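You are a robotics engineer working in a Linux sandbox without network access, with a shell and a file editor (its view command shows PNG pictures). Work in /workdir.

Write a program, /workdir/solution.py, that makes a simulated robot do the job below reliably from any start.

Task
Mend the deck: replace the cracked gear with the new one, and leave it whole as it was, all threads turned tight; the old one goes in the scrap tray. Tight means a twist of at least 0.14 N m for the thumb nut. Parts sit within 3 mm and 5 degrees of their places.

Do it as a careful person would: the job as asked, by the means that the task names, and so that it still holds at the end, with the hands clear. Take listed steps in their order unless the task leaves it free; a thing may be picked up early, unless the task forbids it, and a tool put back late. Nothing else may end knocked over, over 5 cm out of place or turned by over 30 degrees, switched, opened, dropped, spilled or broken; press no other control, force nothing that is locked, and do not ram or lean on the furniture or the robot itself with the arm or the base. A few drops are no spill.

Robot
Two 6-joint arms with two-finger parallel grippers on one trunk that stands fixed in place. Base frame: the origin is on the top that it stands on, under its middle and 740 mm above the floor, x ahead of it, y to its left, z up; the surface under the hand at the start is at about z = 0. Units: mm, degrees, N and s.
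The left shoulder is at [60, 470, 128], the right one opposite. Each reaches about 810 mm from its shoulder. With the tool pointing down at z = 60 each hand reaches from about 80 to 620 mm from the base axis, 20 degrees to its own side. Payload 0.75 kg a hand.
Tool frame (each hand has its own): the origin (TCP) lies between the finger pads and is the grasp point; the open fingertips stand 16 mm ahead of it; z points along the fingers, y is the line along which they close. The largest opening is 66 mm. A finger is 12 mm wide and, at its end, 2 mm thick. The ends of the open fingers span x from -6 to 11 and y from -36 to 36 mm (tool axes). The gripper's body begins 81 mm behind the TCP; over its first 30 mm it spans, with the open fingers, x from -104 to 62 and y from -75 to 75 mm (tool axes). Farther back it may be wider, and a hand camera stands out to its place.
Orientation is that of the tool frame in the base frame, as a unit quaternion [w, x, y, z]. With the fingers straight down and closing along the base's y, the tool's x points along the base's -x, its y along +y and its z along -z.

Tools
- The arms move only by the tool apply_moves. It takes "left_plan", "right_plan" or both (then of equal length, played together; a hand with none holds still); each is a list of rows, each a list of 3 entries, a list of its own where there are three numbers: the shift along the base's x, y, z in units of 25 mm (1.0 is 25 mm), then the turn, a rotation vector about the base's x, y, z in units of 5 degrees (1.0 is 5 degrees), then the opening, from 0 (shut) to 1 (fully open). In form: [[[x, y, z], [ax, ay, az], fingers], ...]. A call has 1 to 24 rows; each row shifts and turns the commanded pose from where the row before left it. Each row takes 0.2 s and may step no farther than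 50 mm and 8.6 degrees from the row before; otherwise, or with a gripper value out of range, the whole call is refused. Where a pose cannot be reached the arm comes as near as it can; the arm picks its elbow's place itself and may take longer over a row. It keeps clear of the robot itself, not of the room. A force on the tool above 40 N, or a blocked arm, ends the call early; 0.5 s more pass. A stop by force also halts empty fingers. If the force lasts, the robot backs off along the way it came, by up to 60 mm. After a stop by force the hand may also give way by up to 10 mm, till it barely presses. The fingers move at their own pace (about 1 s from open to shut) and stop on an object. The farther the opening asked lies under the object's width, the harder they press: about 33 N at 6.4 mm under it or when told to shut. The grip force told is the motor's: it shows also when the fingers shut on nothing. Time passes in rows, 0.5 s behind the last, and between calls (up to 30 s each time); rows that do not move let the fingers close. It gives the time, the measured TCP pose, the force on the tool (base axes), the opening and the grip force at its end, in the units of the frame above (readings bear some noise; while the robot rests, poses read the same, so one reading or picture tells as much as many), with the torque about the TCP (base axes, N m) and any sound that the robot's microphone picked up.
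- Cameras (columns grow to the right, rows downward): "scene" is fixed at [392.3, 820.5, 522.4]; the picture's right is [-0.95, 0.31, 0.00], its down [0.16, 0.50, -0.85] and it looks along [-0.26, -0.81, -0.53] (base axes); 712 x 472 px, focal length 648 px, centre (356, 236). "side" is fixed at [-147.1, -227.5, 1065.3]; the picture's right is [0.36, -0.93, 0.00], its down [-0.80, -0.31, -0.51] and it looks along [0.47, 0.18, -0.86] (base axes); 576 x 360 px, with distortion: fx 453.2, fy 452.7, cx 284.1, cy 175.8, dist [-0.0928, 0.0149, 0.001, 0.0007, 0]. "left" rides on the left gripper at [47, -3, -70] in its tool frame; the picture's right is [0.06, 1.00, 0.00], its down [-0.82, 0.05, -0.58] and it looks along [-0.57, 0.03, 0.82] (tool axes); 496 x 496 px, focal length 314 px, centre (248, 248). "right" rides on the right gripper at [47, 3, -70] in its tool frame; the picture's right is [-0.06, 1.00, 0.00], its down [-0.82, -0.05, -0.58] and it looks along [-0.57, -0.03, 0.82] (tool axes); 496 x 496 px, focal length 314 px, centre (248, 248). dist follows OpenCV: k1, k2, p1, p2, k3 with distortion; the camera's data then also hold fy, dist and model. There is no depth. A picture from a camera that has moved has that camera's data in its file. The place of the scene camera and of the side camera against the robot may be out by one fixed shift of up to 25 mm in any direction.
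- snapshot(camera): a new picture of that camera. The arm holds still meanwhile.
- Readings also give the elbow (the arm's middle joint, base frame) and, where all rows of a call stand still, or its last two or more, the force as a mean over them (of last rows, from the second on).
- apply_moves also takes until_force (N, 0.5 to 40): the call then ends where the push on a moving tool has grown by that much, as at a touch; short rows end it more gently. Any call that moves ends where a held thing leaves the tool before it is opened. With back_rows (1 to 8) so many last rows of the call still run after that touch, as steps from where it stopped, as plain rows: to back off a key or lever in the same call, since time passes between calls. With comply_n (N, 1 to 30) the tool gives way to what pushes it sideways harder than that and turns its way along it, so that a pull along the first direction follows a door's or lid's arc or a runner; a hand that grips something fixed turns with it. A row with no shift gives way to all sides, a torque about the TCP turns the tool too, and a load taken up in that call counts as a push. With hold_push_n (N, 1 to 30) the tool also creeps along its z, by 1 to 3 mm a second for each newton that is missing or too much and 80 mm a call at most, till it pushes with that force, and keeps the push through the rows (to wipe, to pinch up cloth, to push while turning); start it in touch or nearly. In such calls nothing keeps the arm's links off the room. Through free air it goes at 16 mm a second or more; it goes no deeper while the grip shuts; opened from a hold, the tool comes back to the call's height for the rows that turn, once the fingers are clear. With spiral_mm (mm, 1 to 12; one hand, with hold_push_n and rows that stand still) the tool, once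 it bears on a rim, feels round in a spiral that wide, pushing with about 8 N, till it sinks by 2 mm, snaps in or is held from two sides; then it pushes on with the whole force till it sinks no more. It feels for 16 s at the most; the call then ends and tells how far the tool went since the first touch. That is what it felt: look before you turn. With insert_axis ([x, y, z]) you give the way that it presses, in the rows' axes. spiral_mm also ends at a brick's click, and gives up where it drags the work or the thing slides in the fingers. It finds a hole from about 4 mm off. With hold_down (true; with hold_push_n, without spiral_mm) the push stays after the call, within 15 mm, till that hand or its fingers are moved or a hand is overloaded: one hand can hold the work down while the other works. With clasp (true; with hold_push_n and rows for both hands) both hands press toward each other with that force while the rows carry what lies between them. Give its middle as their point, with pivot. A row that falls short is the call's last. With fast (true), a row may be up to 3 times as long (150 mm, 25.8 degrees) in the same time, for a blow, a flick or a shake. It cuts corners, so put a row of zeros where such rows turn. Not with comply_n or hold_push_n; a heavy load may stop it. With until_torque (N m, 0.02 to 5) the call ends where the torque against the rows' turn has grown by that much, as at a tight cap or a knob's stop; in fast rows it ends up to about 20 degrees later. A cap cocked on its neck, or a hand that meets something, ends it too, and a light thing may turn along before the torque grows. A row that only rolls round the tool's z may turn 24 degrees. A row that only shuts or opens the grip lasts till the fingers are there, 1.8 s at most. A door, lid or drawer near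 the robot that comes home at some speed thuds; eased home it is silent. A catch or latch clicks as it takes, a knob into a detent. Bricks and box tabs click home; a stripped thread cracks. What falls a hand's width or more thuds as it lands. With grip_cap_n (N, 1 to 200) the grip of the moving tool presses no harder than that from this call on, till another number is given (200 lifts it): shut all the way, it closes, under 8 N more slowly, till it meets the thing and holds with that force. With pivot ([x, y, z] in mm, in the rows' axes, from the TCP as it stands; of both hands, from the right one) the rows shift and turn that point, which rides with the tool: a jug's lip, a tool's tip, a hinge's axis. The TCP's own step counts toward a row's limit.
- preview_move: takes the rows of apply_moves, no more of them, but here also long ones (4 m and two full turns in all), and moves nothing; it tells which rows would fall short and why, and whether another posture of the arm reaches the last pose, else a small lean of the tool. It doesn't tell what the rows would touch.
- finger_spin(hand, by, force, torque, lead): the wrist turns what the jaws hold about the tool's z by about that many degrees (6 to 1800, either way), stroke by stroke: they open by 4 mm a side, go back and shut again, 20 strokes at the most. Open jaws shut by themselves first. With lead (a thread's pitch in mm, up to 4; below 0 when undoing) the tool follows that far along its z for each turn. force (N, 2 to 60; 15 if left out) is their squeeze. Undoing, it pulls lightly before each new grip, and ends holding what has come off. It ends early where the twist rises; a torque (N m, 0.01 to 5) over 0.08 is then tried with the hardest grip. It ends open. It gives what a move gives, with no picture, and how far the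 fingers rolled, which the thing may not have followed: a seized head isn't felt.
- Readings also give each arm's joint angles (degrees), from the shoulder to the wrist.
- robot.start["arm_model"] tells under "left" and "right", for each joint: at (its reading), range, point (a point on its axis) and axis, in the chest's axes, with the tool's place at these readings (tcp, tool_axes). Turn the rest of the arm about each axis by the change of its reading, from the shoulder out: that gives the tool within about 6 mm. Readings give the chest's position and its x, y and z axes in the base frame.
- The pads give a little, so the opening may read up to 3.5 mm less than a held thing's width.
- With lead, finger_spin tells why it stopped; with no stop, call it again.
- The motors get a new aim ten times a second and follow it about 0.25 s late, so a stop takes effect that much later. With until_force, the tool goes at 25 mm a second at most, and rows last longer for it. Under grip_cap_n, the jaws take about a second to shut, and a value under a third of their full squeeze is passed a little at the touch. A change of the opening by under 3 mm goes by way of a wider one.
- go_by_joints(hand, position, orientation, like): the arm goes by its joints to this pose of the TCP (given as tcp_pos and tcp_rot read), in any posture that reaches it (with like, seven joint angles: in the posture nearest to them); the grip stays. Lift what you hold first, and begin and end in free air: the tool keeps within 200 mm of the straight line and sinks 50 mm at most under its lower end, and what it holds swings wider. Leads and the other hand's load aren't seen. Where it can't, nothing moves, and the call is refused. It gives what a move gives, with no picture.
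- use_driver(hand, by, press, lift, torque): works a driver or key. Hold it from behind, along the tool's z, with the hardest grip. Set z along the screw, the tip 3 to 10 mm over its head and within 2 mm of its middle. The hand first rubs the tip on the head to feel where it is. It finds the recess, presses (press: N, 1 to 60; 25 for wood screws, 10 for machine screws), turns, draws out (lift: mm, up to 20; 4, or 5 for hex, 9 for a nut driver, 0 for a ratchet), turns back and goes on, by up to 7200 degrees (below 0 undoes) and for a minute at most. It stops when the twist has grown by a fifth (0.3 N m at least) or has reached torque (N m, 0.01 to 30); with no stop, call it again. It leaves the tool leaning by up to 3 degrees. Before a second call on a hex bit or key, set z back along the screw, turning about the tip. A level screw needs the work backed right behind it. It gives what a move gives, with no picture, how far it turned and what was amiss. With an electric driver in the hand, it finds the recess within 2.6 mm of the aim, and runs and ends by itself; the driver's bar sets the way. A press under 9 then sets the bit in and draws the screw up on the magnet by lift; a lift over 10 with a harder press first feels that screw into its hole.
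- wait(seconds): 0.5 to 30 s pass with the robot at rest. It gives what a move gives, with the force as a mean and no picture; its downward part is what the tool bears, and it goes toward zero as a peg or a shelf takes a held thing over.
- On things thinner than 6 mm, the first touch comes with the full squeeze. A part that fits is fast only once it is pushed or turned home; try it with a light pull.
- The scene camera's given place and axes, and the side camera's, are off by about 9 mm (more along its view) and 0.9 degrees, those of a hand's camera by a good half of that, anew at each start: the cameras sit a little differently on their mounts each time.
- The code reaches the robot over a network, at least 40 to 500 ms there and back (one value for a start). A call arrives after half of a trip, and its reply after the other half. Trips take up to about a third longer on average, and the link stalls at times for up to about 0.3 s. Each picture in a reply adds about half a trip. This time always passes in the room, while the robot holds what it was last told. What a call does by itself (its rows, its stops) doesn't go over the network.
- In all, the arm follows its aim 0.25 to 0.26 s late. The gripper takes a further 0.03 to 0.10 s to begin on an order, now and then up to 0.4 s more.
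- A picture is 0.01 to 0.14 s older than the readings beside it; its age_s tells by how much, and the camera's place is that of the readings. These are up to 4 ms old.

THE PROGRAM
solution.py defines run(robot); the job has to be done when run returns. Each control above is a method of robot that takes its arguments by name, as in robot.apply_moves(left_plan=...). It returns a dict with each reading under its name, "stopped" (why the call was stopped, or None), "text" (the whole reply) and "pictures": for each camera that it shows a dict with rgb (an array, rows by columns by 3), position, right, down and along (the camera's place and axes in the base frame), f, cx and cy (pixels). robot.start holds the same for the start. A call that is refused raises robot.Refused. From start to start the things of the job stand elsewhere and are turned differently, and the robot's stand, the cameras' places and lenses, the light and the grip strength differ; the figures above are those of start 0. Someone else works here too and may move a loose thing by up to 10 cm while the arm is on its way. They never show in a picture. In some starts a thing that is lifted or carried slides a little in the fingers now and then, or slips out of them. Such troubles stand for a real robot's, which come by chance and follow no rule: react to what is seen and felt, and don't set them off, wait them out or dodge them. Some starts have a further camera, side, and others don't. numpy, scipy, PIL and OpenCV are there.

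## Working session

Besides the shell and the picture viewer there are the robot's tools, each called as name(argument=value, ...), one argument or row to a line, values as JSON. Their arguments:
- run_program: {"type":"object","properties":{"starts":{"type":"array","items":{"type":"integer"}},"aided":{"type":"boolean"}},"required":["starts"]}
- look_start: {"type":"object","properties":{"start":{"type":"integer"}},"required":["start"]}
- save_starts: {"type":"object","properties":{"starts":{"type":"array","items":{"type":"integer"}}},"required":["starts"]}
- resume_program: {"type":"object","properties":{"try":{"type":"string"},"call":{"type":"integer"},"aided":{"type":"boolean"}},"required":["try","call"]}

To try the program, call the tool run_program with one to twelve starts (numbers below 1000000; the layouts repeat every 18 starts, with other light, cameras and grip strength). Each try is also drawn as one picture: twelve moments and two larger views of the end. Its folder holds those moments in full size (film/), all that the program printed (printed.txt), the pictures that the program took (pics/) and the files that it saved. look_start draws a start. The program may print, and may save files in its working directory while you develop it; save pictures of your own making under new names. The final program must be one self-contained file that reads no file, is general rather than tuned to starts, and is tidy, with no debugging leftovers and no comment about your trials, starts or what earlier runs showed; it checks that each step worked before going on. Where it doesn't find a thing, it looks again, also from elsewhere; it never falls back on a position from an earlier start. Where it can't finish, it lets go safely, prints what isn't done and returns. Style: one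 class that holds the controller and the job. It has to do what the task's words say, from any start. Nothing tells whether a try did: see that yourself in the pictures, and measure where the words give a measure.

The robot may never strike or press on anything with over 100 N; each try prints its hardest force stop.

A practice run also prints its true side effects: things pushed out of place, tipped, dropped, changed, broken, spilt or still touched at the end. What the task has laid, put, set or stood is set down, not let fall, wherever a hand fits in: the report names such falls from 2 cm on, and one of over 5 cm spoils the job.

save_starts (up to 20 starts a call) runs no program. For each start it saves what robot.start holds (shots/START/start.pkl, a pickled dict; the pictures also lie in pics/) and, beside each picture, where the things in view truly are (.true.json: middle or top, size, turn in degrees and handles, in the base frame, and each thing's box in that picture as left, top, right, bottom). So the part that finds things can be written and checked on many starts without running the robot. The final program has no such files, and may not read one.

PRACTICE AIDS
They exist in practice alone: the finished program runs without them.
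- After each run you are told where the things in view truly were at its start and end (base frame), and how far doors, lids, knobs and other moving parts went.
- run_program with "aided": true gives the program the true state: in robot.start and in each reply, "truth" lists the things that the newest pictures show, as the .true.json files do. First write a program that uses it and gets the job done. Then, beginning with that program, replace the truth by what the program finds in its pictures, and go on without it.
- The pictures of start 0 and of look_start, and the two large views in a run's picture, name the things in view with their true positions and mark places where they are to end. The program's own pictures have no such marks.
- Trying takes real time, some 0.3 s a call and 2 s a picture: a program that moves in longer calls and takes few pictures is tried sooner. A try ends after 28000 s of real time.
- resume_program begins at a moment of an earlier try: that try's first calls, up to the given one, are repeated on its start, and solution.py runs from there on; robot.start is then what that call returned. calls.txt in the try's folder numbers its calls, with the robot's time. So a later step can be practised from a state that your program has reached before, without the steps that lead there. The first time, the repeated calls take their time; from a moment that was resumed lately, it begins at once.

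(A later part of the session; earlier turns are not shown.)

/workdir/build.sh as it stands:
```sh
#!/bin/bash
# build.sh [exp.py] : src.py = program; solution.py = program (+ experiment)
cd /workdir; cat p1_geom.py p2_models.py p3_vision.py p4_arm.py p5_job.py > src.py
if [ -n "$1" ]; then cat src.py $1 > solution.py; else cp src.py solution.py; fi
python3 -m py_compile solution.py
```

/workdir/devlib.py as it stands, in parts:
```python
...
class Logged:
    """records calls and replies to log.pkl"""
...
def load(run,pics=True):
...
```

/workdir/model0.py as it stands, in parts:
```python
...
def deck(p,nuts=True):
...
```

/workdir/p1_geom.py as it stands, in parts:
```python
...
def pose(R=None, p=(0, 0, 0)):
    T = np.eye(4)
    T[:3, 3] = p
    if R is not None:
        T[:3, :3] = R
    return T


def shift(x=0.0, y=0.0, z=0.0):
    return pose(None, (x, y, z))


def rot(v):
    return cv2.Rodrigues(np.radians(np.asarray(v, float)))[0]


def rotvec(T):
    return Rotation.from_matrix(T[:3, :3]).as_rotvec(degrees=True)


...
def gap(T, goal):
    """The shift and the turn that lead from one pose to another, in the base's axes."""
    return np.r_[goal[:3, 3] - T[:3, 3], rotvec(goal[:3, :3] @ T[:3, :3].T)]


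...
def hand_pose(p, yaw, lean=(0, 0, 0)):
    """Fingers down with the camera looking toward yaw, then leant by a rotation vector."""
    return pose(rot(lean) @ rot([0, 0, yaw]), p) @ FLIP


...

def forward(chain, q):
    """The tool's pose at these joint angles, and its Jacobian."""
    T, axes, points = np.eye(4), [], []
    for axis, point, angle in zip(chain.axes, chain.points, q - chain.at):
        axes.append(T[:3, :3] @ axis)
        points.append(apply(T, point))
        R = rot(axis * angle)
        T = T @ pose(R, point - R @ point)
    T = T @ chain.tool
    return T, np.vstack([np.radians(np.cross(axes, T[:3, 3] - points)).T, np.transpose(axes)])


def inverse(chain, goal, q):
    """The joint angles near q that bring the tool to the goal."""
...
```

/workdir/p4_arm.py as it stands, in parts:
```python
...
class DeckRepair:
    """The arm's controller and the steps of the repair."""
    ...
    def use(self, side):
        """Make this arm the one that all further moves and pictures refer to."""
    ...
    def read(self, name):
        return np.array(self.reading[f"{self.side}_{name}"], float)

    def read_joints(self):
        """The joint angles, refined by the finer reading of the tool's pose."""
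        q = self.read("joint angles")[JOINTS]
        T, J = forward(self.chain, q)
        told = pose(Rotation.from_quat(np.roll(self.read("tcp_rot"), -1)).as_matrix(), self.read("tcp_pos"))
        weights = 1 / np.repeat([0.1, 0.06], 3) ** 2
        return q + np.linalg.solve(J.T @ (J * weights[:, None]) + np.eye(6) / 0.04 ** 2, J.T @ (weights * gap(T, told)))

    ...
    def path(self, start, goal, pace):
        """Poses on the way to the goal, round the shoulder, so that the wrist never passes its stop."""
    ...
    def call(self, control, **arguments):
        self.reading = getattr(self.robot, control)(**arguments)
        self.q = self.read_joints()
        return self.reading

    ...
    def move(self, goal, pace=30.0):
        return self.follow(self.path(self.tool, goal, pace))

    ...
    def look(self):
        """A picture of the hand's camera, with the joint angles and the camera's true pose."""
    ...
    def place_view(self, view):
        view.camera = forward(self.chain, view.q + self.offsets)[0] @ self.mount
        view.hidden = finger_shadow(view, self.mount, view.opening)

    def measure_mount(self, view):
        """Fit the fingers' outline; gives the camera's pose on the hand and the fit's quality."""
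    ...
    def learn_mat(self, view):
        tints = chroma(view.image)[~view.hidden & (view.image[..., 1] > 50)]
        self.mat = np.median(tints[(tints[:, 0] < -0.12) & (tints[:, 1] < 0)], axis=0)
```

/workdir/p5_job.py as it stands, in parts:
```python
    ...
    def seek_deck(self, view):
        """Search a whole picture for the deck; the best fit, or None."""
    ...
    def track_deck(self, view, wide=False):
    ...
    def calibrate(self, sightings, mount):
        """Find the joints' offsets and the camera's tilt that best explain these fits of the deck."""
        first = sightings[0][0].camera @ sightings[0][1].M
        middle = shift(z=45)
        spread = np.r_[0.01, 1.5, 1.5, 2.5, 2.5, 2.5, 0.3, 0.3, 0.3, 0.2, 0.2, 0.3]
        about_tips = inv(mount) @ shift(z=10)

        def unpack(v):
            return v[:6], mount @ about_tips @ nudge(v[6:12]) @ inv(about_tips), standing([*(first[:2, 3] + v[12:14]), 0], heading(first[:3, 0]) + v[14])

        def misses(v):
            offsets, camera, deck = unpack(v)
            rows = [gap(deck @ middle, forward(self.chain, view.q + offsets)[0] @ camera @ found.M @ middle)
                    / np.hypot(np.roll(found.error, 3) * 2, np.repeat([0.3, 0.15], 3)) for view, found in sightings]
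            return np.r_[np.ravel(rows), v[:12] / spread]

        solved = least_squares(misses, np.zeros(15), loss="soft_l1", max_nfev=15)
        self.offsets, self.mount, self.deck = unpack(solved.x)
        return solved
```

```bash
cd /workdir && ls runs runs/006* && cat runs/006*/printed.txt | cut -c1-260 && cat an5.py && cat summ.txt | head -80
```

```text
runs:
002_start1
003_start4
004_start4
005_start12
005_start4
006_start4

runs/006_start4:
calls.txt
film
film.png
log.pkl
pics
printed.txt
solution.py
state.pkl
mount 0.9817538340886433 [ 5.39 -1.15 -7.62 -0.26 -0.01 -0.02] 0.047209978103637695
mat [-0.24 -0.15] deck (np.float64(0.9682883976012704), np.float64(245.94525299072268), array([0.16, 0.14, 0.07, 0.23, 0.12, 0.33])) 0.7716343402862549
[-0.    1.26 -0.77  2.39  2.56  5.08] [256.28 102.95   0.  ]
q 0.96 n 287 pred err [-17.61  -3.86  -2.91  -0.97  -0.07   0.29] off [-0.    1.38 -1.46 -1.12  0.45 -5.89] [253.42  99.24] 0.19 0.41
q 0.94 n 192 pred err [-1.33 -9.46 -0.33 -3.32 -0.97 -0.3 ] off [-0.    1.47 -1.59 -1.01  1.05 -0.39] [268.94  98.48] 0.17 0.52
q 0.97 n 263 pred err [-10.39   0.81  -2.    -0.35  -3.29  -0.27] off [-0.    3.59 -4.63  1.56  4.77 -4.68] [242.08  95.46] 0.17 0.47
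q 0.93 n 213 pred err [ 3.44 -2.4   2.66  0.1  -1.54  0.36] off [-0.    2.7  -3.4   1.86  3.99 -3.22] [240.42  96.09] 0.09 0.75
q 0.93 n 271 pred err [-1.47  0.31 -1.92 -0.3   0.14 -0.11] off [-0.    0.51 -0.29  1.69  3.57 -1.81] [233.37 108.4 ] 0.03 0.49
q 0.95 n 253 pred err [ 0.36  0.1  -0.24 -0.06 -0.24 -0.01] off [-0.01  1.8  -1.98 -2.63  0.2   0.55] [269.41  98.3 ] 0.03 0.51
mount change [-3.16  1.44 -1.76  0.33  1.79 -0.22] rms 12.300298853856107
settle ['3.9/1.7', '1.9/0.3', '2.9/-0.2', '1.7/-1.6', '1.7/1.2', '2.2/2.0']
settle ['0.9/0.7', '2.2/-0.0', '1.9/-0.4', '0.7/-0.3', '0.5/-0.2', '1.0/0.4']
settle ['0.8/-0.1', '0.4/-0.3', '0.8/-0.2', '1.1/0.6', '0.9/0.5', '1.2/-0.1']
settle ['1.8/-1.4', '2.2/-2.3', '1.6/-0.9', '0.7/1.2', '1.2/0.0', '2.3/-2.0']
settle ['1.8/-0.2', '0.9/0.0', '0.8/0.5', '1.5/0.6', '0.2/-0.3', '0.7/-0.4']
settle ['1.7/1.9', '0.9/-0.1', '1.7/-0.5', '0.8/-1.5', '0.5/-0.7', '1.3/1.8']
settle ['2.5/-0.4', '0.8/0.3', '1.8/0.6', '0.5/0.3', '1.0/0.1', '0.4/-0.1']
settle ['2.8/0.5', '0.9/-0.1', '1.7/-0.2', '1.2/-1.1', '0.6/0.4', '0.4/0.2']
0.8909136775071573 156.62262450575827 [-4.76  1.   -0.87 -1.09 -3.29 -0.32]
0.871019874669014 142.6730554707845 [-1.69  0.02  0.55 -0.13  0.05 -0.29]
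False
18.7 33.1 [-1.14  0.42 -1.14  0.32  0.04  0.17]
['time: 161.2', 'left_tcp_pos: [240.8, 156.3, 77.1]', 'left_tcp_rot: [-0.02, -0.059, 0.998, 0.006]', 'left_wrist_force: [0.2, -0.5, 0.6]', 'left_mean force: [-0.07, -0.19, 0.04]', 'left_wrist_torque: [0.01, 0.0, 0.01]', 'left_gripper_width: 29.8', 'left_grasp_
['time: 202.5', 'left_tcp_pos: [239.2, 156.0, 78.5]', 'left_tcp_rot: [-0.018, -0.047, 0.999, 0.008]', 'left_wrist_force: [1.0, -2.0, 0.1]', 'left_mean force: [0.54, -0.89, 0.15]', 'left_wrist_torque: [0.05, -0.03, -0.03]', 'left_gripper_width: 50.0', 'left_gra
['time: 236.6', 'left_tcp_pos: [239.6, 156.0, 78.9]', 'left_tcp_rot: [-0.019, -0.038, 0.999, 0.008]', 'left_wrist_force: [0.0, -0.5, -0.2]', 'left_mean force: [0.02, -0.3, 0.22]', 'left_wrist_torque: [0.03, -0.01, 0.03]', 'left_gripper_width: 31.0', 'left_gras
['time: 270.6', 'left_tcp_pos: [239.8, 156.1, 79.6]', 'left_tcp_rot: [-0.017, -0.023, 1.0, 0.012]', 'left_wrist_force: [0.9, -0.9, 0.3]', 'left_mean force: [0.58, -1.11, 0.1]', 'left_wrist_torque: [0.06, -0.01, 0.04]', 'left_gripper_width: 30.0', 'left_grasp_f
['time: 305.0', 'left_tcp_pos: [238.9, 155.9, 78.2]', 'left_tcp_rot: [-0.014, -0.01, 1.0, 0.014]', 'left_wrist_force: [0.1, -0.6, 0.4]', 'left_mean force: [0.57, -1.04, 0.22]', 'left_wrist_torque: [0.06, 0.05, -0.01]', 'left_gripper_width: 30.9', 'left_grasp_f
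from devlib import *; from vis import *
from scipy.optimize import least_squares
data,PAR=pickle.load(open('poses2.pkl','rb')); logs={r:load(r) for r in {d[0] for d in data}}
for run in logs:
    log=logs[run]; K=Kin(log[0][2],'left'); obs=[]
    r=log[0][2]; Tt=pose(q2R(r['left_tcp_rot']),r['left_tcp_pos']); X0=inv(Tt)@View(r['pictures']['left']).T
    for rn,i,M in data:
        if rn!=run: continue
        v=View(log[i][2]['pictures']['left']); T=v.T@inv(X0); q=K.ik(T[:3,3],T[:3,:3],joints(log[i-2][2],'left')); obs.append((q,M))
    W0=View(log[257][2]['pictures']['left']).T@obs[3][1]; yaw0=rotvec(W0)[2]
    def res(x):
        X=X0@pose(rot(x[6:9]),x[9:12]); D=pose(rot([0,0,yaw0+x[14]]),[W0[0,3]+x[12],W0[1,3]+x[13],0]); out=[]
        for q,M in obs:
            p,R=K.fk(q+x[:6]); E=inv(D)@pose(R,p)@X@M@pose(None,[0,0,50]); out+=[*(E[:3,3]-[0,0,50])/.4,*rotvec(E)/.2]
        return np.r_[out,x[:6]/2,x[6:9]/.5,x[9:12]/4]
    s=least_squares(res,np.zeros(15)); print(run,s.x,W0[:2,3]+s.x[12:14],yaw0+s.x[14]); print(s.fun[:-12].reshape(-1,6)*[.4,.4,.4,.2,.2,.2])
== start 0 L [380.9, 424.9, 298.3] R [396.9, -469.5, 292.4] sh [60.0, 470.0, 0.0] [0.1, -0.0, 128.0]
   cam scene [392. 820. 522.] [-0.26 -0.81 -0.53] (472, 712, 3) 648.4 None
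   cam right [ 351. -467.  363.] [ 0.56 -0.03 -0.83] (496, 496, 3) 313.8 None
   cam left [334. 422. 369.] [ 0.56  0.04 -0.83] (496, 496, 3) 313.8 None
   cam side [-147. -228. 1065.] [ 0.47  0.18 -0.86] (360, 576, 3) 453.2 [-0.0928  0.0149  0.001   0.0007  0.    ]
      ('cracked gear', (95.0, 299.0, 41.0)) [39.0, 39.0, 16.0] -86.0 ['left', 'right', 'scene', 'side']
      ('gear', (361.0, 340.0, 8.0)) [39.0, 39.0, 16.0] 158.0 ['left', 'right', 'scene', 'side']
      ('gear bridge', (95.0, 299.0, 55.0)) [122.0, 18.0, 9.0] -86.0 ['left', 'right', 'scene', 'side']
      ('keypad case', (246.0, -360.0, 13.0)) [86.0, 188.0, 26.0] -90.0 ['left', 'right', 'scene', 'side']
      ('leaflet', (509.0, 228.0, 133.0)) [420.0, 193.0, 265.0] -90.0 ['left', 'right', 'scene', 'side']
      ('leaflet', (515.0, -255.0, 133.0)) [420.0, 193.0, 265.0] -90.0 ['left', 'right', 'scene', 'side']
      ('scrap tray', (144.0, 92.0, 4.0)) [70.0, 90.0] 124.0 ['left', 'right', 'scene', 'side']
      ('switch board', (246.0, -235.0, 6.0)) [59.0, 160.0, 11.0] -87.0 ['left', 'right', 'scene', 'side']
      ('tape deck', (109.0, 300.0, 34.0)) [170.0, 124.0, 67.0] -86.0 ['left', 'right', 'scene', 'side']
      ('thumb nut', (91.0, 351.0, 65.0)) [20.0, 20.0, 12.0] -86.0 ['left', 'right', 'scene', 'side']
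      ('thumb nut', (99.0, 247.0, 65.0)) [20.0, 20.0, 12.0] -86.0 ['left', 'right', 'scene', 'side']
== start 1 L [300.6, 292.0, 320.4] R [288.7, -4.7, 217.5] sh [60.0, 470.0, 0.0] [-0.1, -0.0, 127.9]
   cam scene [-246. -493.  411.] [ 0.68  0.67 -0.31] (472, 712, 3) 648.4 None
   cam right [242.  -0. 287.] [ 0.57 -0.05 -0.82] (496, 496, 3) 313.8 None
   cam left [254. 288. 391.] [ 0.57  0.04 -0.82] (496, 496, 3) 313.8 None
   cam side [ 61. 172. 921.] [ 0.23 -0.14 -0.96] (360, 576, 3) 392.0 [-0.0928  0.0149  0.001   0.0007  0.    ]
      ('cracked gear', (200.0, 114.0, 41.0)) [39.0, 39.0, 16.0] -95.0 ['left', 'right', 'scene', 'side']
      ('gear', (357.0, 209.0, 8.0)) [39.0, 39.0, 16.0] 46.0 ['left', 'right', 'scene', 'side']
      ('gear bridge', (200.0, 114.0, 55.0)) [122.0, 18.0, 9.0] -95.0 ['left', 'right', 'scene', 'side']
      ('leaflet', (571.0, 50.0, 133.0)) [420.0, 193.0, 265.0] -88.0 ['left', 'right', 'scene', 'side']
      ('scrap tray', (300.0, -100.0, 4.0)) [70.0, 90.0] 159.0 ['left', 'right', 'scene', 'side']
      ('scrap tray', (300.0, -100.0, 10.0)) [80.0, 100.0, 20.0] 159.0 ['left', 'right', 'scene', 'side']
      ('tape deck', (214.0, 112.0, 34.0)) [170.0, 124.0, 67.0] -95.0 ['left', 'right', 'scene', 'side']
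      ('thumb nut', (195.0, 62.0, 65.0)) [20.0, 20.0, 12.0] -95.0 ['left', 'right', 'scene', 'side']
      ('thumb nut', (204.0, 165.0, 65.0)) [20.0, 20.0, 12.0] -95.0 ['left', 'right', 'scene', 'side']
      ('top frame', (296.0, -315.0, 13.0)) [86.0, 188.0, 25.0] -92.0 ['left', 'right', 'scene', 'side']
== start 2 L [354.6, 457.8, 241.7] R [395.5, -468.8, 203.2] sh [60.0, 470.0, 0.0] [-0.1, -0.1, 128.1]
   cam scene [-423.  777.  338.] [ 0.7  -0.68 -0.19] (472, 712, 3) 648.4 None
   cam right [ 349. -466.  273.] [ 0.56 -0.03 -0.83] (496, 496, 3) 313.8 None
   cam left [309. 454. 311.] [ 0.56  0.04 -0.83] (496, 496, 3) 313.8 None
   cam side [-279.  217. 1414.] [ 0.34 -0.09 -0.94] (360, 576, 3) 453.2 [-0.0928  0.0149  0.001   0.0007  0.    ]
      ('cracked gear', (65.0, 211.0, 41.0)) [39.0, 39.0, 16.0] -38.0 ['left', 'right', 'scene', 'side']
      ('gear', (223.0, 315.0, 8.0)) [39.0, 39.0, 16.0] -5.0 ['left', 'right', 'scene', 'side']
      ('gear bridge', (65.0, 211.0, 55.0)) [122.0, 18.0, 9.0] -38.0 ['left', 'right', 'scene', 'side']
      ('keypad case', (196.0, -360.0, 13.0)) [86.0, 188.0, 26.0] -90.0 ['left', 'right', 'scene', 'side']
      ('leaflet', (440.0, 278.0, 133.0)) [420.0, 193.0, 265.0] -89.0 ['left', 'right', 'scene', 'side']
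      ('leaflet', (465.0, -255.0, 133.0)) [420.0, 193.0, 265.0] -90.0 ['left', 'right', 'scene', 'side']
      ('scrap tray', (251.0, 150.0, 4.0)) [70.0, 90.0] 164.0 ['left', 'right', 'scene', 'side']
      ('scrap tray', (251.0, 150.0, 10.0)) [80.0, 100.0, 20.0] 164.0 ['left', 'right', 'scene', 'side']
      ('switch board', (196.0, -235.0, 6.0)) [59.0, 160.0, 11.0] -87.0 ['left', 'right', 'scene', 'side']
      ('tape deck', (73.0, 222.0, 34.0)) [170.0, 124.0, 67.0] -38.0 ['left', 'right', 'scene', 'side']
      ('thumb nut', (23.0, 243.0, 65.0)) [20.0, 20.0, 12.0] -38.0 ['left', 'right', 'scene', 'side']
      ('thumb nut', (106.0, 180.0, 65.0)) [20.0, 20.0, 12.0] -38.0 ['left', 'right', 'scene', 'side']
      ('top frame', (196.0, -115.0, 13.0)) [86.0, 188.0, 25.0] -92.0 ['left', 'right', 'scene', 'side']
== start 3 L [372.1, 314.4, 220.2] R [288.0, -23.6, 218.4] sh [60.0, 470.0, 0.0] [0.1, 0.0, 128.0]
   cam scene [-223. -482.  357.] [ 0.59  0.77 -0.22] (472, 712, 3) 648.4 None
   cam right [241. -21. 288.] [ 0.57 -0.04 -0.82] (496, 496, 3) 313.8 None
   cam left [326. 312. 290.] [ 0.56  0.04 -0.83] (496, 496, 3) 313.8 None
   cam side [ 92. 258. 927.] [ 0.2  -0.26 -0.94] (360, 576, 3) 453.2 [-0.0928  0.0149  0.001   0.0007  0.    ]
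      ('cracked gear', (185.0, 80.0, 41.0)) [39.0, 39.0, 16.0] -108.0 ['left', 'right', 'scene', 'side']
      ('gear', (403.0, 110.0, 8.0)) [39.0, 39.0, 16.0] 114.0 ['left', 'right', 'scene', 'side']
      ('gear bridge', (185.0, 80.0, 55.0)) [122.0, 18.0, 9.0] -108.0 ['left', 'right', 'scene', 'side']
      ('leaflet', (601.0, 62.0, 133.0)) [420.0, 193.0, 265.0] -98.0 ['left', 'right', 'scene', 'side']
      ('scrap tray', (392.0, -32.0, 4.0)) [70.0, 90.0] 3.0 ['left', 'right', 'scene', 'side']
      ('scrap tray', (392.0, -32.0, 10.0)) [80.0, 100.0, 20.0] 3.0 ['left', 'right', 'scene', 'side']
      ('switch board', (346.0, -385.0, 6.0)) [59.0, 160.0, 11.0] -87.0 ['left', 'right', 'scene', 'side']
      ('tape deck', (198.0, 75.0, 34.0)) [170.0, 124.0, 67.0] -108.0 ['left', 'right', 'scene', 'side']
      ('thumb nut', (168.0, 30.0, 65.0)) [20.0, 20.0, 12.0] -108.0 ['left', 'right', 'scene', 'side']
      ('thumb nut', (201.0, 129.0, 65.0)) [20.0, 20.0, 12.0] -108.0 ['left', 'right', 'scene', 'side']
      ('top frame', (346.0, -265.0, 13.0)) [86.0, 188.0, 25.0] -92.0 ['left', 'right', 'scene', 'side']
== start 4 L [320.0, 309.6, 277.0] R [288.4, -8.0, 218.1] sh [60.0, 470.0, 0.0] [-0.1, 0.1, 128.2]
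   cam scene [-220. -450.  455.] [ 0.58  0.71 -0.4 ] (472, 712, 3) 648.4 None
   cam right [242.  -5. 288.] [ 0.57 -0.05 -0.82] (496, 496, 3) 313.8 None
   cam left [274. 306. 347.] [ 0.56  0.04 -0.82] (496, 496, 3) 313.8 None
   cam side [ 36. 269. 883.] [ 0.24 -0.29 -0.92] (360, 576, 3) 453.2 [-0.0928  0.0149  0.001   0.0007  0.    ]
      ('cracked gear', (249.0, 113.0, 41.0)) [39.0, 39.0, 16.0] -84.0 ['left', 'right', 'scene', 'side']
      ('gear', (380.0, -28.0, 8.0)) [39.0, 39.0, 16.0] -33.0 ['left', 'right', 'scene', 'side']
      ('gear bridge', (249.0, 113.0, 55.0)) [122.0, 18.0, 9.0] -84.0 ['left', 'right', 'scene', 'side']
      ('leaflet', (544.0, 139.0, 133.0)) [420.0, 193.0, 265.0] -91.0 ['left', 'right', 'scene', 'side']
      ('scrap tray', (251.0, -90.0, 4.0)) [70.0, 90.0] -57.0 ['left', 'right', 'scene', 'side']
      ('scrap tray', (251.0, -90.0, 10.0)) [80.0, 100.0, 20.0] -57.0 ['left', 'right', 'scene', 'side']
      ('tape deck', (262.0, 115.0, 34.0)) [170.0, 124.0, 67.0] -84.0 ['left', 'right', 'scene', 'side']
      ('thumb nut', (243.0, 165.0, 65.0)) [20.0, 20.0, 12.0] -84.0 ['left', 'right', 'scene', 'side']
      ('thumb nut', (254.0, 62.0, 65.0)) [20.0, 20.0, 12.0] -84.0 ['left', 'right', 'scene', 'side']
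      ('top frame', (296.0, -315.0, 13.0)) [86.0, 188.0, 25.0] -92.0 ['left', 'right', 'scene', 'side']
```

View /workdir/start0/pics/000_scene.png

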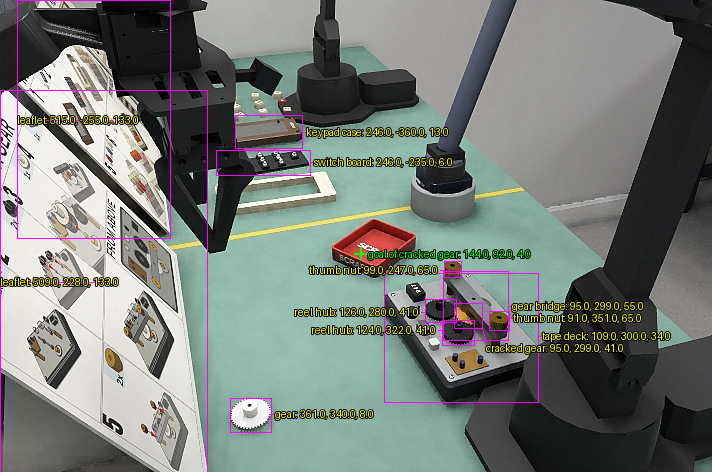

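```bash
cd /workdir && cat > replay.py <<'EOF'
"""replays a logged run: robot whose calls return the logged replies in order"""
from devlib import *
class Replay:
    def __init__(s,run):
        s.log=load(run); s.start=s.log[0][2]; s.i=0
    def __getattr__(s,n):
        def g(**kw):
            s.i+=1
            while s.log[s.i][0]=='note': s.i+=1
            assert s.log[s.i][0]==n,(s.i,n,s.log[s.i][0]); return s.log[s.i][2]
        return g
def views(run,src,side='left'):
    """a controller and all hand views in a run, with log index"""
    R=Replay(run); j=src.DeckRepair(R); j.use(side); out=[]
    for i,(n,kw,r) in enumerate(R.log):
        if n=='snapshot' and kw['camera']==side:
            R.i=i-1; v=j.look(); v.i=i; out.append(v)
        elif side+'_tcp_pos' in r: j.reading=r; j.q=j.read_joints()
    return R,j,out
EOF
cat > an8.py <<'EOF'
from replay import *; import src; from src import *
R,j,V=views('006',src)
print(len(V),[v.i for v in V])
mount,q=j.measure_mount(V[0]); j.mount=mount
for v in V: j.place_view(v)
j.learn_mat(V[0]); f=j.seek_deck(V[0]); j.deck=V[0].camera@f.M
print(j.deck)
S=[(V[0],f)]
for v in V[1:9]:
    f=j.track_deck(v); S.append((v,f)); D=v.camera@f.M; print(f.quality,f.count,D[:3,3],rotvec(D),f.error, v.q)
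pickle.dump([(v.q,f.M,f.error) for v,f in S],open('s8.pkl','wb'))
EOF
./build.sh; python3 an8.py
```

```text
16 [3, 5, 7, 9, 11, 13, 15, 74, 83, 92, 94, 96, 98, 100, 102, 104]
[[  0.14   0.99  -0.07 271.57]
 [ -0.99   0.15   0.02  98.03]
 [  0.03   0.06   1.     6.38]
 [  0.     0.     0.     1.  ]]
0.952965711864291 286.08030670166016 [255.58  94.5    2.7 ] [  0.35  -4.82 -82.34] [0.08 0.08 0.04 0.05 0.05 0.1 ] [61.75  5.89 93.87 -2.38 78.06 -5.63]
0.18818836263020836 37.63767252604167 [270.32  99.45   4.6 ] [  1.87  -2.17 -82.39] [0.4  0.2  0.24 0.1  0.35 0.26] [65.32  9.67 96.49  0.17 74.18 59.33]
0.24347916149550244 63.45066948572794 [263.74  97.76   2.27] [ -0.51  -3.84 -82.18] [0.23 0.13 0.08 0.06 0.25 0.2 ] [ 59.05   9.46  97.09   1.7   73.25 -52.52]
0.14451779160036715 33.846066792805985 [268.65  99.25   6.37] [  1.08  -3.29 -82.42] [0.35 0.27 0.16 0.21 0.32 0.38] [ 62.08  -3.53 115.02  -2.33  50.     5.42]
0.2312415834338195 70.62117958068848 [271.64  99.26   1.68] [  1.44  -4.85 -82.62] [0.24 0.13 0.08 0.06 0.25 0.2 ] [62.03 16.03 88.67 -1.97 87.34  2.89]
0.18634495904459758 50.38767692565918 [272.55  98.62   0.07] [  2.2   -7.89 -82.66] [0.28 0.11 0.11 0.07 0.26 0.21] [62.15  8.71 99.46 -2.02 67.88  2.04]
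0.25891778638882323 40.960793806711834 [269.38 103.28  -0.78] [  0.47  -2.94 -82.31] [0.48 0.22 0.14 0.14 0.36 0.44] [ 57.76   6.58 106.76   2.74  66.7   64.6 ]
0.2579977121362583 34.77809159596762 [268.63 102.63   5.73] [  0.37  -4.49 -82.57] [0.49 0.28 0.15 0.19 0.36 0.58] [ 58.46   7.36 110.     2.59  62.58  65.38]
```

```bash
cd /workdir && python3 - <<'EOF'
import re
s=open('p1_geom.py').read()
s=s.replace("from scipy.optimize import least_squares\n","")
s=s.replace('''def forward(chain, q):''','''def minimise(misses, v, rounds=6):
    """Gauss-Newton on scaled misses; the later rounds discount the large ones."""
    for k in range(rounds):
        miss = misses(v)
        J = np.transpose([(misses(v + 0.01 * step) - miss) / 0.01 for step in np.eye(len(v))])
        trust = 1 / (1 + (miss / 3) ** 2) if k > 1 else np.ones(len(miss))
        v = v - np.linalg.solve(J.T @ (J * trust[:, None]) + 1e-6 * np.eye(len(v)), J.T @ (trust * miss))
    return v


def forward(chain, q):''')
open('p1_geom.py','w').write(s)
s=open('p5_job.py').read()
s=s.replace('''        solved = least_squares(misses, np.zeros(15), loss="soft_l1", max_nfev=15)
        self.offsets, self.mount, self.deck = unpack(solved.x)
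        return solved
''','''        solved = minimise(misses, np.zeros(15))
        self.offsets, self.mount, self.deck = unpack(solved)
        return misses(solved)
''')
open('p5_job.py','w').write(s)
EOF
cat > an8.py <<'EOF'
from replay import *; import src; from src import *
R,j,V=views('006',src)
mount,q=j.measure_mount(V[0]); j.mount=mount
for v in V: j.place_view(v)
j.learn_mat(V[0]); f=j.seek_deck(V[0]); j.deck=V[0].camera@f.M
S=[(V[0],f)]; j.calibrate(S,mount); print(j.offsets,j.deck[:2,3])
for v in V[1:11]:
    j.place_view(v); f=j.track_deck(v); e=gap(j.deck@shift(z=45),v.camera@f.M@shift(z=45)); S.append((v,f)); t=time.time(); m=j.calibrate(S,mount)
    print('%.2f %d'%(f.quality,f.count),e,j.offsets,j.deck[:2,3],gap(mount,j.mount),'rms %.2f t %.2f'%(np.sqrt(np.mean(m**2)),time.time()-t))
EOF
./build.sh; python3 an8.py
cat > an9.py <<'EOF'
from replay import *; import src; from src import *
R=Replay('006'); j=src.DeckRepair(R); j.use('left')
C=j.tool; qc=j.q.copy(); prev=qc.copy(); pq=qc.copy()
for i,(n,kw,r) in enumerate(R.log[:92]):
    if n=='apply_moves' and 'left_plan' in kw:
        for row in kw['left_plan']:
            C=pose(rot(np.array(row[1])*5)@C[:3,:3],C[:3,3]+np.array(row[0])*25); qc=inverse(j.chain,C,qc)
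        j.reading=r; q=j.read_joints()
        print(i,len(kw['left_plan']),'%.1f'%r['time'],'dcmd',qc-prev,'dq',q-pq,'cmd-q',qc-q); prev=qc.copy(); pq=q
EOF
python3 an9.py
```

```text
[ 0.    0.22  0.18  2.12  3.07 -0.01] [238.54 107.89]
0.95 286 [-4.77 -0.24 -0.87 -0.55 -0.01  0.2 ] [ 0.   -0.02  0.3   1.84  3.5  -1.8 ] [232.76 111.17] [-0.04  0.14 -0.06  0.08  0.03  0.02] rms 0.43 t 0.05
0.94 191 [-0.43  1.01 -0.03  0.1   0.45  0.09] [-0.    0.09  0.16  1.43  3.54 -2.05] [234.24 111.75] [ 0.07  0.53 -0.04  0.37 -0.01  0.03] rms 0.50 t 0.07
0.97 265 [-0.32 -0.58  0.04 -0.22  0.57 -0.02] [-0.   -0.06  0.36  1.33  3.26 -2.16] [234.57 111.7 ] [-0.22  0.53 -0.29  0.41  0.18  0.03] rms 0.65 t 0.09
0.93 214 [ 0.14  0.36 -0.32 -0.01 -0.04 -0.06] [-0.    0.05  0.2   1.31  3.3  -2.11] [234.95 111.23] [-0.28  0.54 -0.28  0.43  0.19  0.03] rms 0.63 t 0.11
0.93 272 [-0.02 -0.4   0.22 -0.18 -0.01 -0.01] [ 0.    0.12  0.11  1.32  3.34 -2.07] [235.09 110.88] [-0.31  0.52 -0.26  0.42  0.21  0.03] rms 0.63 t 0.13
0.95 253 [-0.01 -0.11  0.27 -0.13 -0.1  -0.06] [ 0.    0.16  0.07  1.33  3.37 -2.07] [235.07 110.8 ] [-0.29  0.52 -0.27  0.42  0.2   0.03] rms 0.62 t 0.15
0.90 161 [-0.55  0.21 -0.13 -0.11  0.17  0.02] [ 0.    0.23 -0.02  1.34  3.44 -2.  ] [235.02 110.59] [-0.23  0.42 -0.24  0.43  0.17  0.02] rms 0.63 t 0.18
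0.88 146 [-0.05  0.38  0.02 -0.07  0.12 -0.01] [ 0.    0.27 -0.08  1.33  3.49 -1.99] [235.05 110.59] [-0.15  0.39 -0.2   0.43  0.14  0.02] rms 0.62 t 0.20
0.93 155 [-0.23  0.09  0.09 -0.08  0.1  -0.01] [ 0.    0.29 -0.11  1.33  3.52 -1.97] [235.05 110.53] [-0.11  0.36 -0.17  0.43  0.12  0.02] rms 0.61 t 0.22
0.91 119 [-1.05  1.87 -0.05 -0.    0.16 -0.05] [ 0.    0.32 -0.16  1.33  3.55 -1.94] [235.   110.41] [-0.07  0.28 -0.15  0.43  0.11  0.02] rms 0.94 t 0.24
2 7 7.3 dcmd [ 18.52  -5.61   2.77  -0.31   1.93 -31.76] dq [ 18.05  -4.91   2.07   0.3    1.98 -31.81] cmd-q [ 0.46 -0.71  0.7  -0.61 -0.05  0.05]
4 6 11.2 dcmd [ 12.11  21.16  -0.58  -2.81 -23.15  -4.96] dq [ 12.04  19.78   1.07  -2.67 -22.9   -5.29] cmd-q [ 0.53  0.67 -0.95 -0.74 -0.3   0.38]
6 9 15.1 dcmd [ 2.97  3.71  3.33  3.63 -3.64 64.4 ] dq [ 3.6   3.81  2.5   2.43 -4.   64.94] cmd-q [-0.1   0.57 -0.13  0.45  0.06 -0.15]
8 15 20.3 dcmd [  -5.88   -1.64    0.99    0.23   -1.42 -111.23] dq [  -6.28   -0.15    0.65    1.56   -0.75 -111.83] cmd-q [ 0.31 -0.91  0.21 -0.88 -0.62  0.45]
10 10 24.5 dcmd [  3.29 -12.7   17.58  -4.15 -22.65  58.5 ] dq [  3.04 -12.98  17.84  -3.9  -23.28  57.82] cmd-q [ 0.56 -0.63 -0.04 -1.12  0.01  1.14]
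12 5 28.0 dcmd [ -0.43  20.71 -27.24   0.96  37.68  -3.12] dq [ -0.08  19.4  -26.03   0.3   37.06  -2.41] cmd-q [ 0.21  0.67 -1.24 -0.46  0.63  0.42]
14 3 30.9 dcmd [ -0.1   -8.55  11.55   0.07 -19.7   -1.08] dq [  0.12  -6.98  10.41  -0.09 -19.1   -0.9 ] cmd-q [-0.   -0.89 -0.11 -0.3   0.03  0.24]
16 2 33.7 dcmd [-1.54  7.24 -6.66  4.66  4.11 -2.64] dq [-1.79  5.41 -4.91  4.71  3.36 -2.91] cmd-q [ 0.25  0.94 -1.86 -0.35  0.77  0.51]
17 1 34.8 dcmd [ 0.26  0.42 -0.98 -0.4   0.36  0.43] dq [ 0.01  0.85 -1.55 -0.01  0.91 -0.02] cmd-q [ 0.5   0.51 -1.28 -0.75  0.23  0.95]
18 1 36.0 dcmd [ 0.26 -1.42  0.8  -0.08 -0.56  0.29] dq [ 0.34  0.02 -0.14 -0.4  -0.36  0.54] cmd-q [ 0.42 -0.93 -0.34 -0.43  0.03  0.71]
19 1 37.2 dcmd [-0.26 -0.46  0.74  0.4  -0.2  -0.43] dq [ 0.08 -0.5   0.47  0.16 -0.24 -0.01] cmd-q [ 0.08 -0.9  -0.07 -0.18  0.07  0.29]
20 1 38.4 dcmd [-0.17  1.41  0.29  0.18  0.4  -0.25] dq [-0.39 -0.03  0.6   0.5   0.03 -0.52] cmd-q [ 0.3   0.54 -0.39 -0.5   0.44  0.55]
21 1 39.6 dcmd [ 0.26  0.08 -0.81 -0.4   0.02  0.44] dq [ 0.1   0.09  0.02 -0.29  0.07  0.22] cmd-q [ 0.45  0.53 -1.22 -0.61  0.39  0.77]
22 1 40.8 dcmd [ 0.29  0.41 -0.86 -0.04  0.09  0.23] dq [ 0.23  0.78 -1.34 -0.05  0.5   0.32] cmd-q [ 0.51  0.16 -0.74 -0.6  -0.02  0.68]
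23 1 42.0 dcmd [ 0.06 -1.43  0.79  0.01 -0.46 -0.43] dq [ 0.4  -0.22  0.19 -0.21 -0.43  0.08] cmd-q [ 0.17 -1.05 -0.15 -0.37 -0.05  0.16]
24 1 43.2 dcmd [-0.34 -0.19  0.29  0.38 -0.03 -0.17] dq [-0.12 -0.09  0.07  0.21 -0.04 -0.3 ] cmd-q [-0.04 -1.15  0.08 -0.2  -0.04  0.29]
25 1 44.4 dcmd [-0.21 -0.09  0.22  0.01  0.02  0.44] dq [-0.38 -0.23  0.38  0.19 -0.1   0.28] cmd-q [ 0.13 -1.01 -0.08 -0.38  0.08  0.46]
26 1 45.6 dcmd [ 0.26  1.43 -0.78 -0.39  0.38 -0.46] dq [ 0.16  0.    0.01 -0.26  0.01 -0.19] cmd-q [ 0.22  0.42 -0.87 -0.51  0.45  0.19]
27 1 46.8 dcmd [ 0.    0.14 -0.17  0.39  0.11  0.45] dq [ 0.01  0.11 -0.05  0.05  0.24 -0.  ] cmd-q [ 0.21  0.44 -0.98 -0.16  0.32  0.64]
28 1 47.9 dcmd [-1.69 -2.03  2.04  0.06 -1.15 -1.83] dq [-1.57 -0.39  0.93  0.32 -0.67 -1.2 ] cmd-q [ 0.09 -1.2   0.13 -0.42 -0.15  0.01]
29 1 49.1 dcmd [ 0.26 -0.2   0.31 -0.4  -0.2  -0.21] dq [-0.04 -0.4   0.55  0.11 -0.41 -0.79] cmd-q [ 0.39 -1.   -0.11 -0.92  0.07  0.58]
30 1 50.3 dcmd [ 0.17  1.43 -0.78 -0.38  0.4   0.58] dq [ 0.3   0.01 -0.   -0.8   0.07  0.56] cmd-q [ 0.27  0.42 -0.89 -0.51  0.4   0.61]
31 1 51.5 dcmd [-0.26  0.19 -0.24  0.41  0.15  0.04] dq [-0.01  0.11  0.01  0.08  0.11  0.31] cmd-q [ 0.02  0.5  -1.14 -0.17  0.43  0.34]
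32 1 52.7 dcmd [-0.12  0.08 -0.25  0.34  0.03 -0.44] dq [-0.17  0.02 -0.04  0.48  0.   -0.38] cmd-q [ 0.07  0.57 -1.34 -0.32  0.46  0.28]
33 1 53.9 dcmd [ 0.26  0.07 -0.21 -0.4   0.03  0.43] dq [-0.05  0.15 -0.36 -0.27  0.19  0.2 ] cmd-q [ 0.38  0.49 -1.19 -0.45  0.3   0.51]
34 2 55.3 dcmd [ 2.52 -1.37 -0.39  0.36  0.33  2.44] dq [ 2.73  0.06 -0.64  0.1   0.47  2.61] cmd-q [ 0.17 -0.94 -0.94 -0.19  0.16  0.34]
35 1 56.6 dcmd [-0.26 -0.14  0.82  0.04 -0.4  -0.44] dq [-0.03 -0.27  0.22  0.08 -0.41 -0.21] cmd-q [-0.06 -0.8  -0.34 -0.23  0.17  0.11]
36 1 57.8 dcmd [-0.17  1.41  0.28 -0.39  0.4  -0.08] dq [-0.28 -0.05  0.37 -0.19  0.18 -0.21] cmd-q [ 0.05  0.65 -0.43 -0.43  0.39  0.23]
37 1 59.0 dcmd [ 0.26  0.21 -0.81  0.39 -0.4   0.45] dq [ 0.01  0.28  0.01  0.31 -0.1   0.19] cmd-q [ 0.31  0.59 -1.25 -0.35  0.09  0.5 ]
38 1 60.2 dcmd [ 0.1  -1.41 -0.15 -0.4  -0.   -0.45] dq [ 0.03  0.08 -0.36 -0.03 -0.02 -0.3 ] cmd-q [ 0.39 -0.9  -1.04 -0.71  0.1   0.35]
39 1 61.4 dcmd [ 0.08 -0.17  0.81 -0.13  0.03  0.44] dq [ 0.04 -0.18 -0.14 -0.19 -0.07  0.13] cmd-q [ 0.43 -0.89 -0.09 -0.66  0.2   0.66]
40 1 62.5 dcmd [ 0.65 -0.77  2.03  0.39 -0.91  0.75] dq [ 0.89 -0.81  2.08 -0.01 -0.62  0.79] cmd-q [ 0.19 -0.85 -0.15 -0.26 -0.09  0.63]
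41 1 63.7 dcmd [-0.26  1.43 -0.78  0.07 -0.19 -0.45] dq [-0.28 -0.    0.06  0.36 -0.5  -0.49] cmd-q [ 0.21  0.58 -0.99 -0.55  0.22  0.67]
42 1 64.9 dcmd [ 0.26  0.08 -0.12 -0.4   0.41  0.43] dq [-0.01  0.1  -0.06 -0.33  0.03  0.19] cmd-q [ 0.48  0.55 -1.06 -0.62  0.59  0.92]
43 1 66.1 dcmd [ 0.05 -0.02 -0.07  0.4   0.29  0.25] dq [0.11 0.01 0.   0.09 0.57 0.6 ] cmd-q [ 0.43  0.52 -1.14 -0.31  0.32  0.57]
44 1 67.3 dcmd [-0.26 -1.39 -0.08 -0.41 -0.41 -0.44] dq [ 0.02 -0.07 -0.07 -0.16 -0.31 -0.31] cmd-q [ 0.15 -0.8  -1.15 -0.56  0.22  0.44]
45 1 68.5 dcmd [-0.08  1.42  0.02  0.41  0.03 -0.04] dq [-0.13 -0.   -0.02  0.08 -0.08  0.03] cmd-q [ 0.21  0.62 -1.11 -0.23  0.33  0.37]
46 1 69.7 dcmd [-1.02  1.05 -1.88  0.04  1.23 -1.1 ] dq [-0.97  1.   -1.39  0.11  0.8  -0.99] cmd-q [ 0.16  0.68 -1.59 -0.29  0.76  0.27]
47 1 70.9 dcmd [ 0.01  0.06 -0.46 -0.4   0.17 -0.1 ] dq [-0.01  0.32 -0.88 -0.    0.52  0.01] cmd-q [ 0.18  0.41 -1.17 -0.69  0.42  0.16]
48 1 72.0 dcmd [ 0.02 -1.42  0.79 -0.08 -0.41 -0.09] dq [-0.02  0.06 -0.16 -0.31  0.09 -0.22] cmd-q [ 0.21 -1.07 -0.22 -0.46 -0.08  0.29]
49 1 73.2 dcmd [ 0.24 -0.33  0.59  0.39 -0.43  0.46] dq [ 0.03 -0.55  0.61  0.03 -0.58  0.  ] cmd-q [ 0.42 -0.85 -0.25 -0.11  0.08  0.74]
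50 1 74.4 dcmd [-0.    1.41 -0.    0.21  0.4   0.12] dq [ 0.04  0.03  0.11  0.28 -0.05  0.42] cmd-q [ 0.38  0.53 -0.36 -0.18  0.53  0.45]
51 1 75.6 dcmd [-0.26  0.19 -0.78 -0.4   0.2  -0.45] dq [-0.16  0.31  0.04 -0.08  0.17 -0.51] cmd-q [ 0.27  0.41 -1.18 -0.49  0.56  0.51]
52 1 76.8 dcmd [-1.43 -2.35  1.9   0.01 -0.76 -1.42] dq [-1.57 -0.85  0.74 -0.04 -0.27 -1.52] cmd-q [ 0.42 -1.09 -0.02 -0.44  0.07  0.6 ]
53 1 77.9 dcmd [ 0.26 -0.18  0.35  0.39 -0.07  0.45] dq [ 0.17 -0.35  0.67  0.31 -0.3   0.42] cmd-q [ 0.51 -0.91 -0.33 -0.36  0.3   0.63]
54 1 79.2 dcmd [ 0.08  1.43 -0.78 -0.39  0.39 -0.46] dq [ 0.16  0.2  -0.23 -0.1   0.52 -0.02] cmd-q [ 0.42  0.32 -0.88 -0.64  0.18  0.19]
55 1 80.3 dcmd [-0.26 -0.02 -0.07 -0.17 -0.4  -0.1 ] dq [-0.07  0.1  -0.21 -0.02 -0.1  -0.2 ] cmd-q [ 0.23  0.19 -0.74 -0.79 -0.12  0.29]
56 1 81.5 dcmd [-0.   -1.4   0.78 -0.15 -0.18  0.45] dq [-0.02  0.02 -0.06 -0.18 -0.18  0.01] cmd-q [ 0.25 -1.24  0.1  -0.76 -0.12  0.73]
57 1 82.7 dcmd [ 0.01 -0.15  0.2   0.4  -0.01  0.1 ] dq [-0.1  -0.12  0.13  0.24 -0.03  0.03] cmd-q [ 0.36 -1.27  0.17 -0.6  -0.1   0.81]
58 1 83.8 dcmd [ 0.26  3.47 -4.   -0.39  1.61  0.05] dq [ 0.26  1.53 -2.37 -0.31  0.85  0.4 ] cmd-q [ 0.35  0.67 -1.45 -0.68  0.66  0.45]
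59 1 85.0 dcmd [-0.26  0.5  -0.85  0.4   0.4  -0.44] dq [-0.    0.79 -1.31  0.06  0.94 -0.1 ] cmd-q [ 0.09  0.38 -1.   -0.34  0.12  0.11]
60 1 86.2 dcmd [-0.13 -1.43  0.79  0.04 -0.55 -0.2 ] dq [-0.15  0.04 -0.08  0.14 -0.27 -0.32] cmd-q [ 0.11 -1.08 -0.12 -0.43 -0.15  0.22]
61 1 87.4 dcmd [ 0.02 -0.33  0.55 -0.41 -0.26  0.44] dq [-0.04 -0.32  0.32 -0.16 -0.23  0.  ] cmd-q [ 0.16 -1.09  0.11 -0.67 -0.19  0.66]
62 1 88.6 dcmd [ 0.24 -0.01  0.22  0.4  -0.03  0.11] dq [ 0.1  -0.13  0.48  0.15 -0.39  0.3 ] cmd-q [ 0.31 -0.97 -0.15 -0.43  0.17  0.47]
63 1 89.8 dcmd [-0.27  1.43 -0.78 -0.39  0.39 -0.46] dq [-0.03 -0.02 -0.01 -0.19  0.12 -0.42] cmd-q [ 0.07  0.48 -0.92 -0.62  0.45  0.43]
64 10 92.8 dcmd [ -2.13 -11.08  13.32  -0.03  -2.41  66.62] dq [-1.69 -9.89 12.5  -1.14 -2.17 67.13] cmd-q [-0.37 -0.72 -0.1   0.48  0.21 -0.07]
65 1 94.3 dcmd [0. 0. 0. 0. 0. 0.] dq [-0.03 -0.2   0.27  0.03 -0.13  0.37] cmd-q [-0.34 -0.51 -0.37  0.46  0.34 -0.44]
66 2 95.8 dcmd [-0.57  2.04  2.03  1.29 -2.96 -0.95] dq [-0.41  0.8   1.71  1.   -2.43 -0.5 ] cmd-q [-0.5   0.73 -0.05  0.75 -0.19 -0.89]
67 1 96.9 dcmd [-0.13  0.05  0.02  0.28 -0.4  -0.82] dq [-0.15  0.09  0.22  0.19 -0.44 -0.87] cmd-q [-0.47  0.69 -0.26  0.85 -0.14 -0.84]
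68 1 98.1 dcmd [ 0.03 -1.42 -0.81  0.09  0.38  0.44] dq [-0.1  -0.15 -0.14  0.28  0.12  0.08] cmd-q [-0.34 -0.58 -0.92  0.66  0.12 -0.47]
69 1 99.3 dcmd [ 0.23  1.43 -0.06 -0.4  -0.39 -0.02] dq [ 0.03  0.22 -0.11 -0.27 -0.03  0.01] cmd-q [-0.14  0.62 -0.87  0.52 -0.24 -0.51]
70 1 100.5 dcmd [ 0.09 -1.43  0.8   0.4  -0.06 -0.03] dq [ 0.09 -0.04 -0.14  0.38 -0.03  0.02] cmd-q [-0.13 -0.77  0.08  0.55 -0.28 -0.55]
71 1 101.7 dcmd [ 0.01 -0.08  0.19 -0.4  -0.02 -0.4 ] dq [ 0.01 -0.06  0.07 -0.19 -0.01 -0.43] cmd-q [-0.13 -0.79  0.2   0.34 -0.3  -0.52]
72 1 102.8 dcmd [ 0.01 -0.02  0.13 -0.12 -0.03  0.44] dq [ 0.1  -0.19  0.33 -0.28 -0.18  0.52] cmd-q [-0.23 -0.62 -0.    0.51 -0.15 -0.6 ]
73 1 104.0 dcmd [-0.26  1.44 -0.8   0.4   0.41 -0.43] dq [-0.07  0.15  0.09  0.21 -0.1  -0.19] cmd-q [-0.41  0.67 -0.89  0.69  0.36 -0.84]
75 2 106.2 dcmd [ 1.1   0.69  4.27 -0.39 -4.59  1.26] dq [ 0.75  0.66  3.7  -0.01 -4.5   0.59] cmd-q [-0.07  0.69 -0.33  0.31  0.26 -0.17]
76 1 107.3 dcmd [ 0.09  0.09 -0.8  -0.03  0.39  0.34] dq [ 0.18  0.2  -0.15 -0.01  0.46  0.2 ] cmd-q [-0.15  0.58 -0.98  0.29  0.19 -0.03]
77 1 108.6 dcmd [-0.26 -1.42 -0.14 -0.01 -0.41  0.13] dq [ 0.02 -0.16 -0.19 -0.52 -0.32  0.81] cmd-q [-0.42 -0.68 -0.94  0.81  0.1  -0.71]
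78 1 109.8 dcmd [-0.1   1.41  0.81  0.49  0.42 -0.65] dq [-0.01 -0.01  0.03  0.62  0.03 -0.51] cmd-q [-0.51  0.75 -0.16  0.68  0.49 -0.85]
79 1 111.1 dcmd [-0.09  0.05  0.02 -0.4   0.14 -0.17] dq [-0.13  0.47  0.07 -0.27  0.5  -0.39] cmd-q [-0.47  0.33 -0.21  0.55  0.13 -0.63]
80 1 112.2 dcmd [ 0.26 -1.42 -0.81  0.42 -0.42  0.43] dq [-0.01 -0.47  0.01  0.27 -0.71  0.27] cmd-q [-0.2  -0.62 -1.03  0.7   0.43 -0.48]
81 1 113.4 dcmd [ 0.05  1.42 -0.06 -0.41  0.41 -0.43] dq [-0.01  0.35 -0.07 -0.07  0.14 -0.48] cmd-q [-0.15  0.46 -1.02  0.36  0.71 -0.43]
82 1 114.6 dcmd [ 0.05 -1.43 -0.   -0.04  0.21  0.44] dq [-0.   -0.2  -0.23 -0.18  0.3   0.41] cmd-q [-0.09 -0.77 -0.78  0.51  0.62 -0.41]
84 1 116.5 dcmd [ 0.22 -0.04  1.26  0.4  -0.92  0.17] dq [ 0.2  -0.06  0.44 -0.01 -0.5   0.2 ] cmd-q [-0.08 -0.74  0.03  0.92  0.2  -0.43]
85 1 117.7 dcmd [ 0.02  1.43  0.26  0.15 -0.1  -0.01] dq [-0.01 -0.    0.68  0.39 -0.37 -0.1 ] cmd-q [-0.05  0.69 -0.39  0.68  0.47 -0.35]
86 1 118.9 dcmd [ 0.03  0.05 -0.81 -0.4   0.4   0.08] dq [ 0.02  0.09 -0.13 -0.09  0.26  0.05] cmd-q [-0.04  0.66 -1.07  0.37  0.6  -0.31]
87 1 120.1 dcmd [ 0.01 -1.42 -0.32 -0.14 -0.    0.02] dq [-0.   -0.1  -0.26 -0.3   0.22  0.12] cmd-q [-0.04 -0.66 -1.13  0.53  0.38 -0.41]
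88 1 121.2 dcmd [ 0.01  1.42 -0.03  0.4  -0.39 -0.44] dq [ 0.07  0.28 -0.16 -0.   -0.11 -0.19] cmd-q [-0.1   0.49 -1.    0.93  0.1  -0.66]
89 1 122.4 dcmd [-0.26 -1.43  0.8   0.16 -0.11  0.44] dq [-0.   -0.01 -0.06  0.37 -0.12 -0.09] cmd-q [-0.35 -0.94 -0.14  0.72  0.11 -0.13]
90 1 123.6 dcmd [-0.06 -0.21  0.17 -0.4   0.02  0.18] dq [-0.12 -0.29  0.03  0.01 -0.01  0.21] cmd-q [-0.29 -0.85 -0.    0.31  0.14 -0.15]
91 1 124.8 dcmd [ 0.26  1.42  0.16 -0.23  0.39 -0.01] dq [ 0.04 -0.02  0.38 -0.49  0.05  0.29] cmd-q [-0.07  0.59 -0.22  0.57  0.48 -0.46]
```

```bash
cd /workdir && cat > exp2.py <<'EOF'

import sys,time,pickle; sys.path.insert(0,'/workdir')
from devlib import Logged
def run(robot):
    robot=Logged(robot); j=DeckRepair(robot)
    j.use('right'); j.move(hand_pose([270,-440,300],0))
    j.use('left'); j.move(hand_pose([240,150,130],-60)); j.call('wait',seconds=2)
    qc=j.q+j.slack; q0=j.q.copy(); c0=qc.copy()
    def step(d,tail=0):
        nonlocal qc
        s=gap(forward(j.chain,qc)[0],forward(j.chain,qc+d)[0]); qc=qc+d
        j.call('apply_moves',left_plan=[[(s[:3]/25).tolist(),(s[3:]/5).tolist(),1.0]]+[[[0,0,0],[0,0,0],1.0]]*tail)
        print('%.1f'%j.reading['time'],'cmd',qc-c0,'q',j.q-q0,'diff',qc-c0-j.q+q0)
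    def wait(n):
        for k in range(n):
            j.call('wait',seconds=0.5); print('%.1f'%j.reading['time'],'   wait q',j.q-q0)
    sg=np.array([1,1,-1,1,1,1.])
    step(sg*2); wait(4)
    for k in range(14): step(sg*.06)
    wait(2)
    for k in range(22): step(-sg*.1)
    wait(2)
    step(-sg*1); wait(4)
    step(sg*np.array([.5,1.7,1.1,.6,.6,.6])); wait(4)
    for k in range(5): step(sg*0)
    step(sg*.3,3); wait(2); step(sg*.3,3); wait(2); step(sg*.3,3); wait(2)
EOF
./build.sh exp2.py
```

```text
(no output)
```

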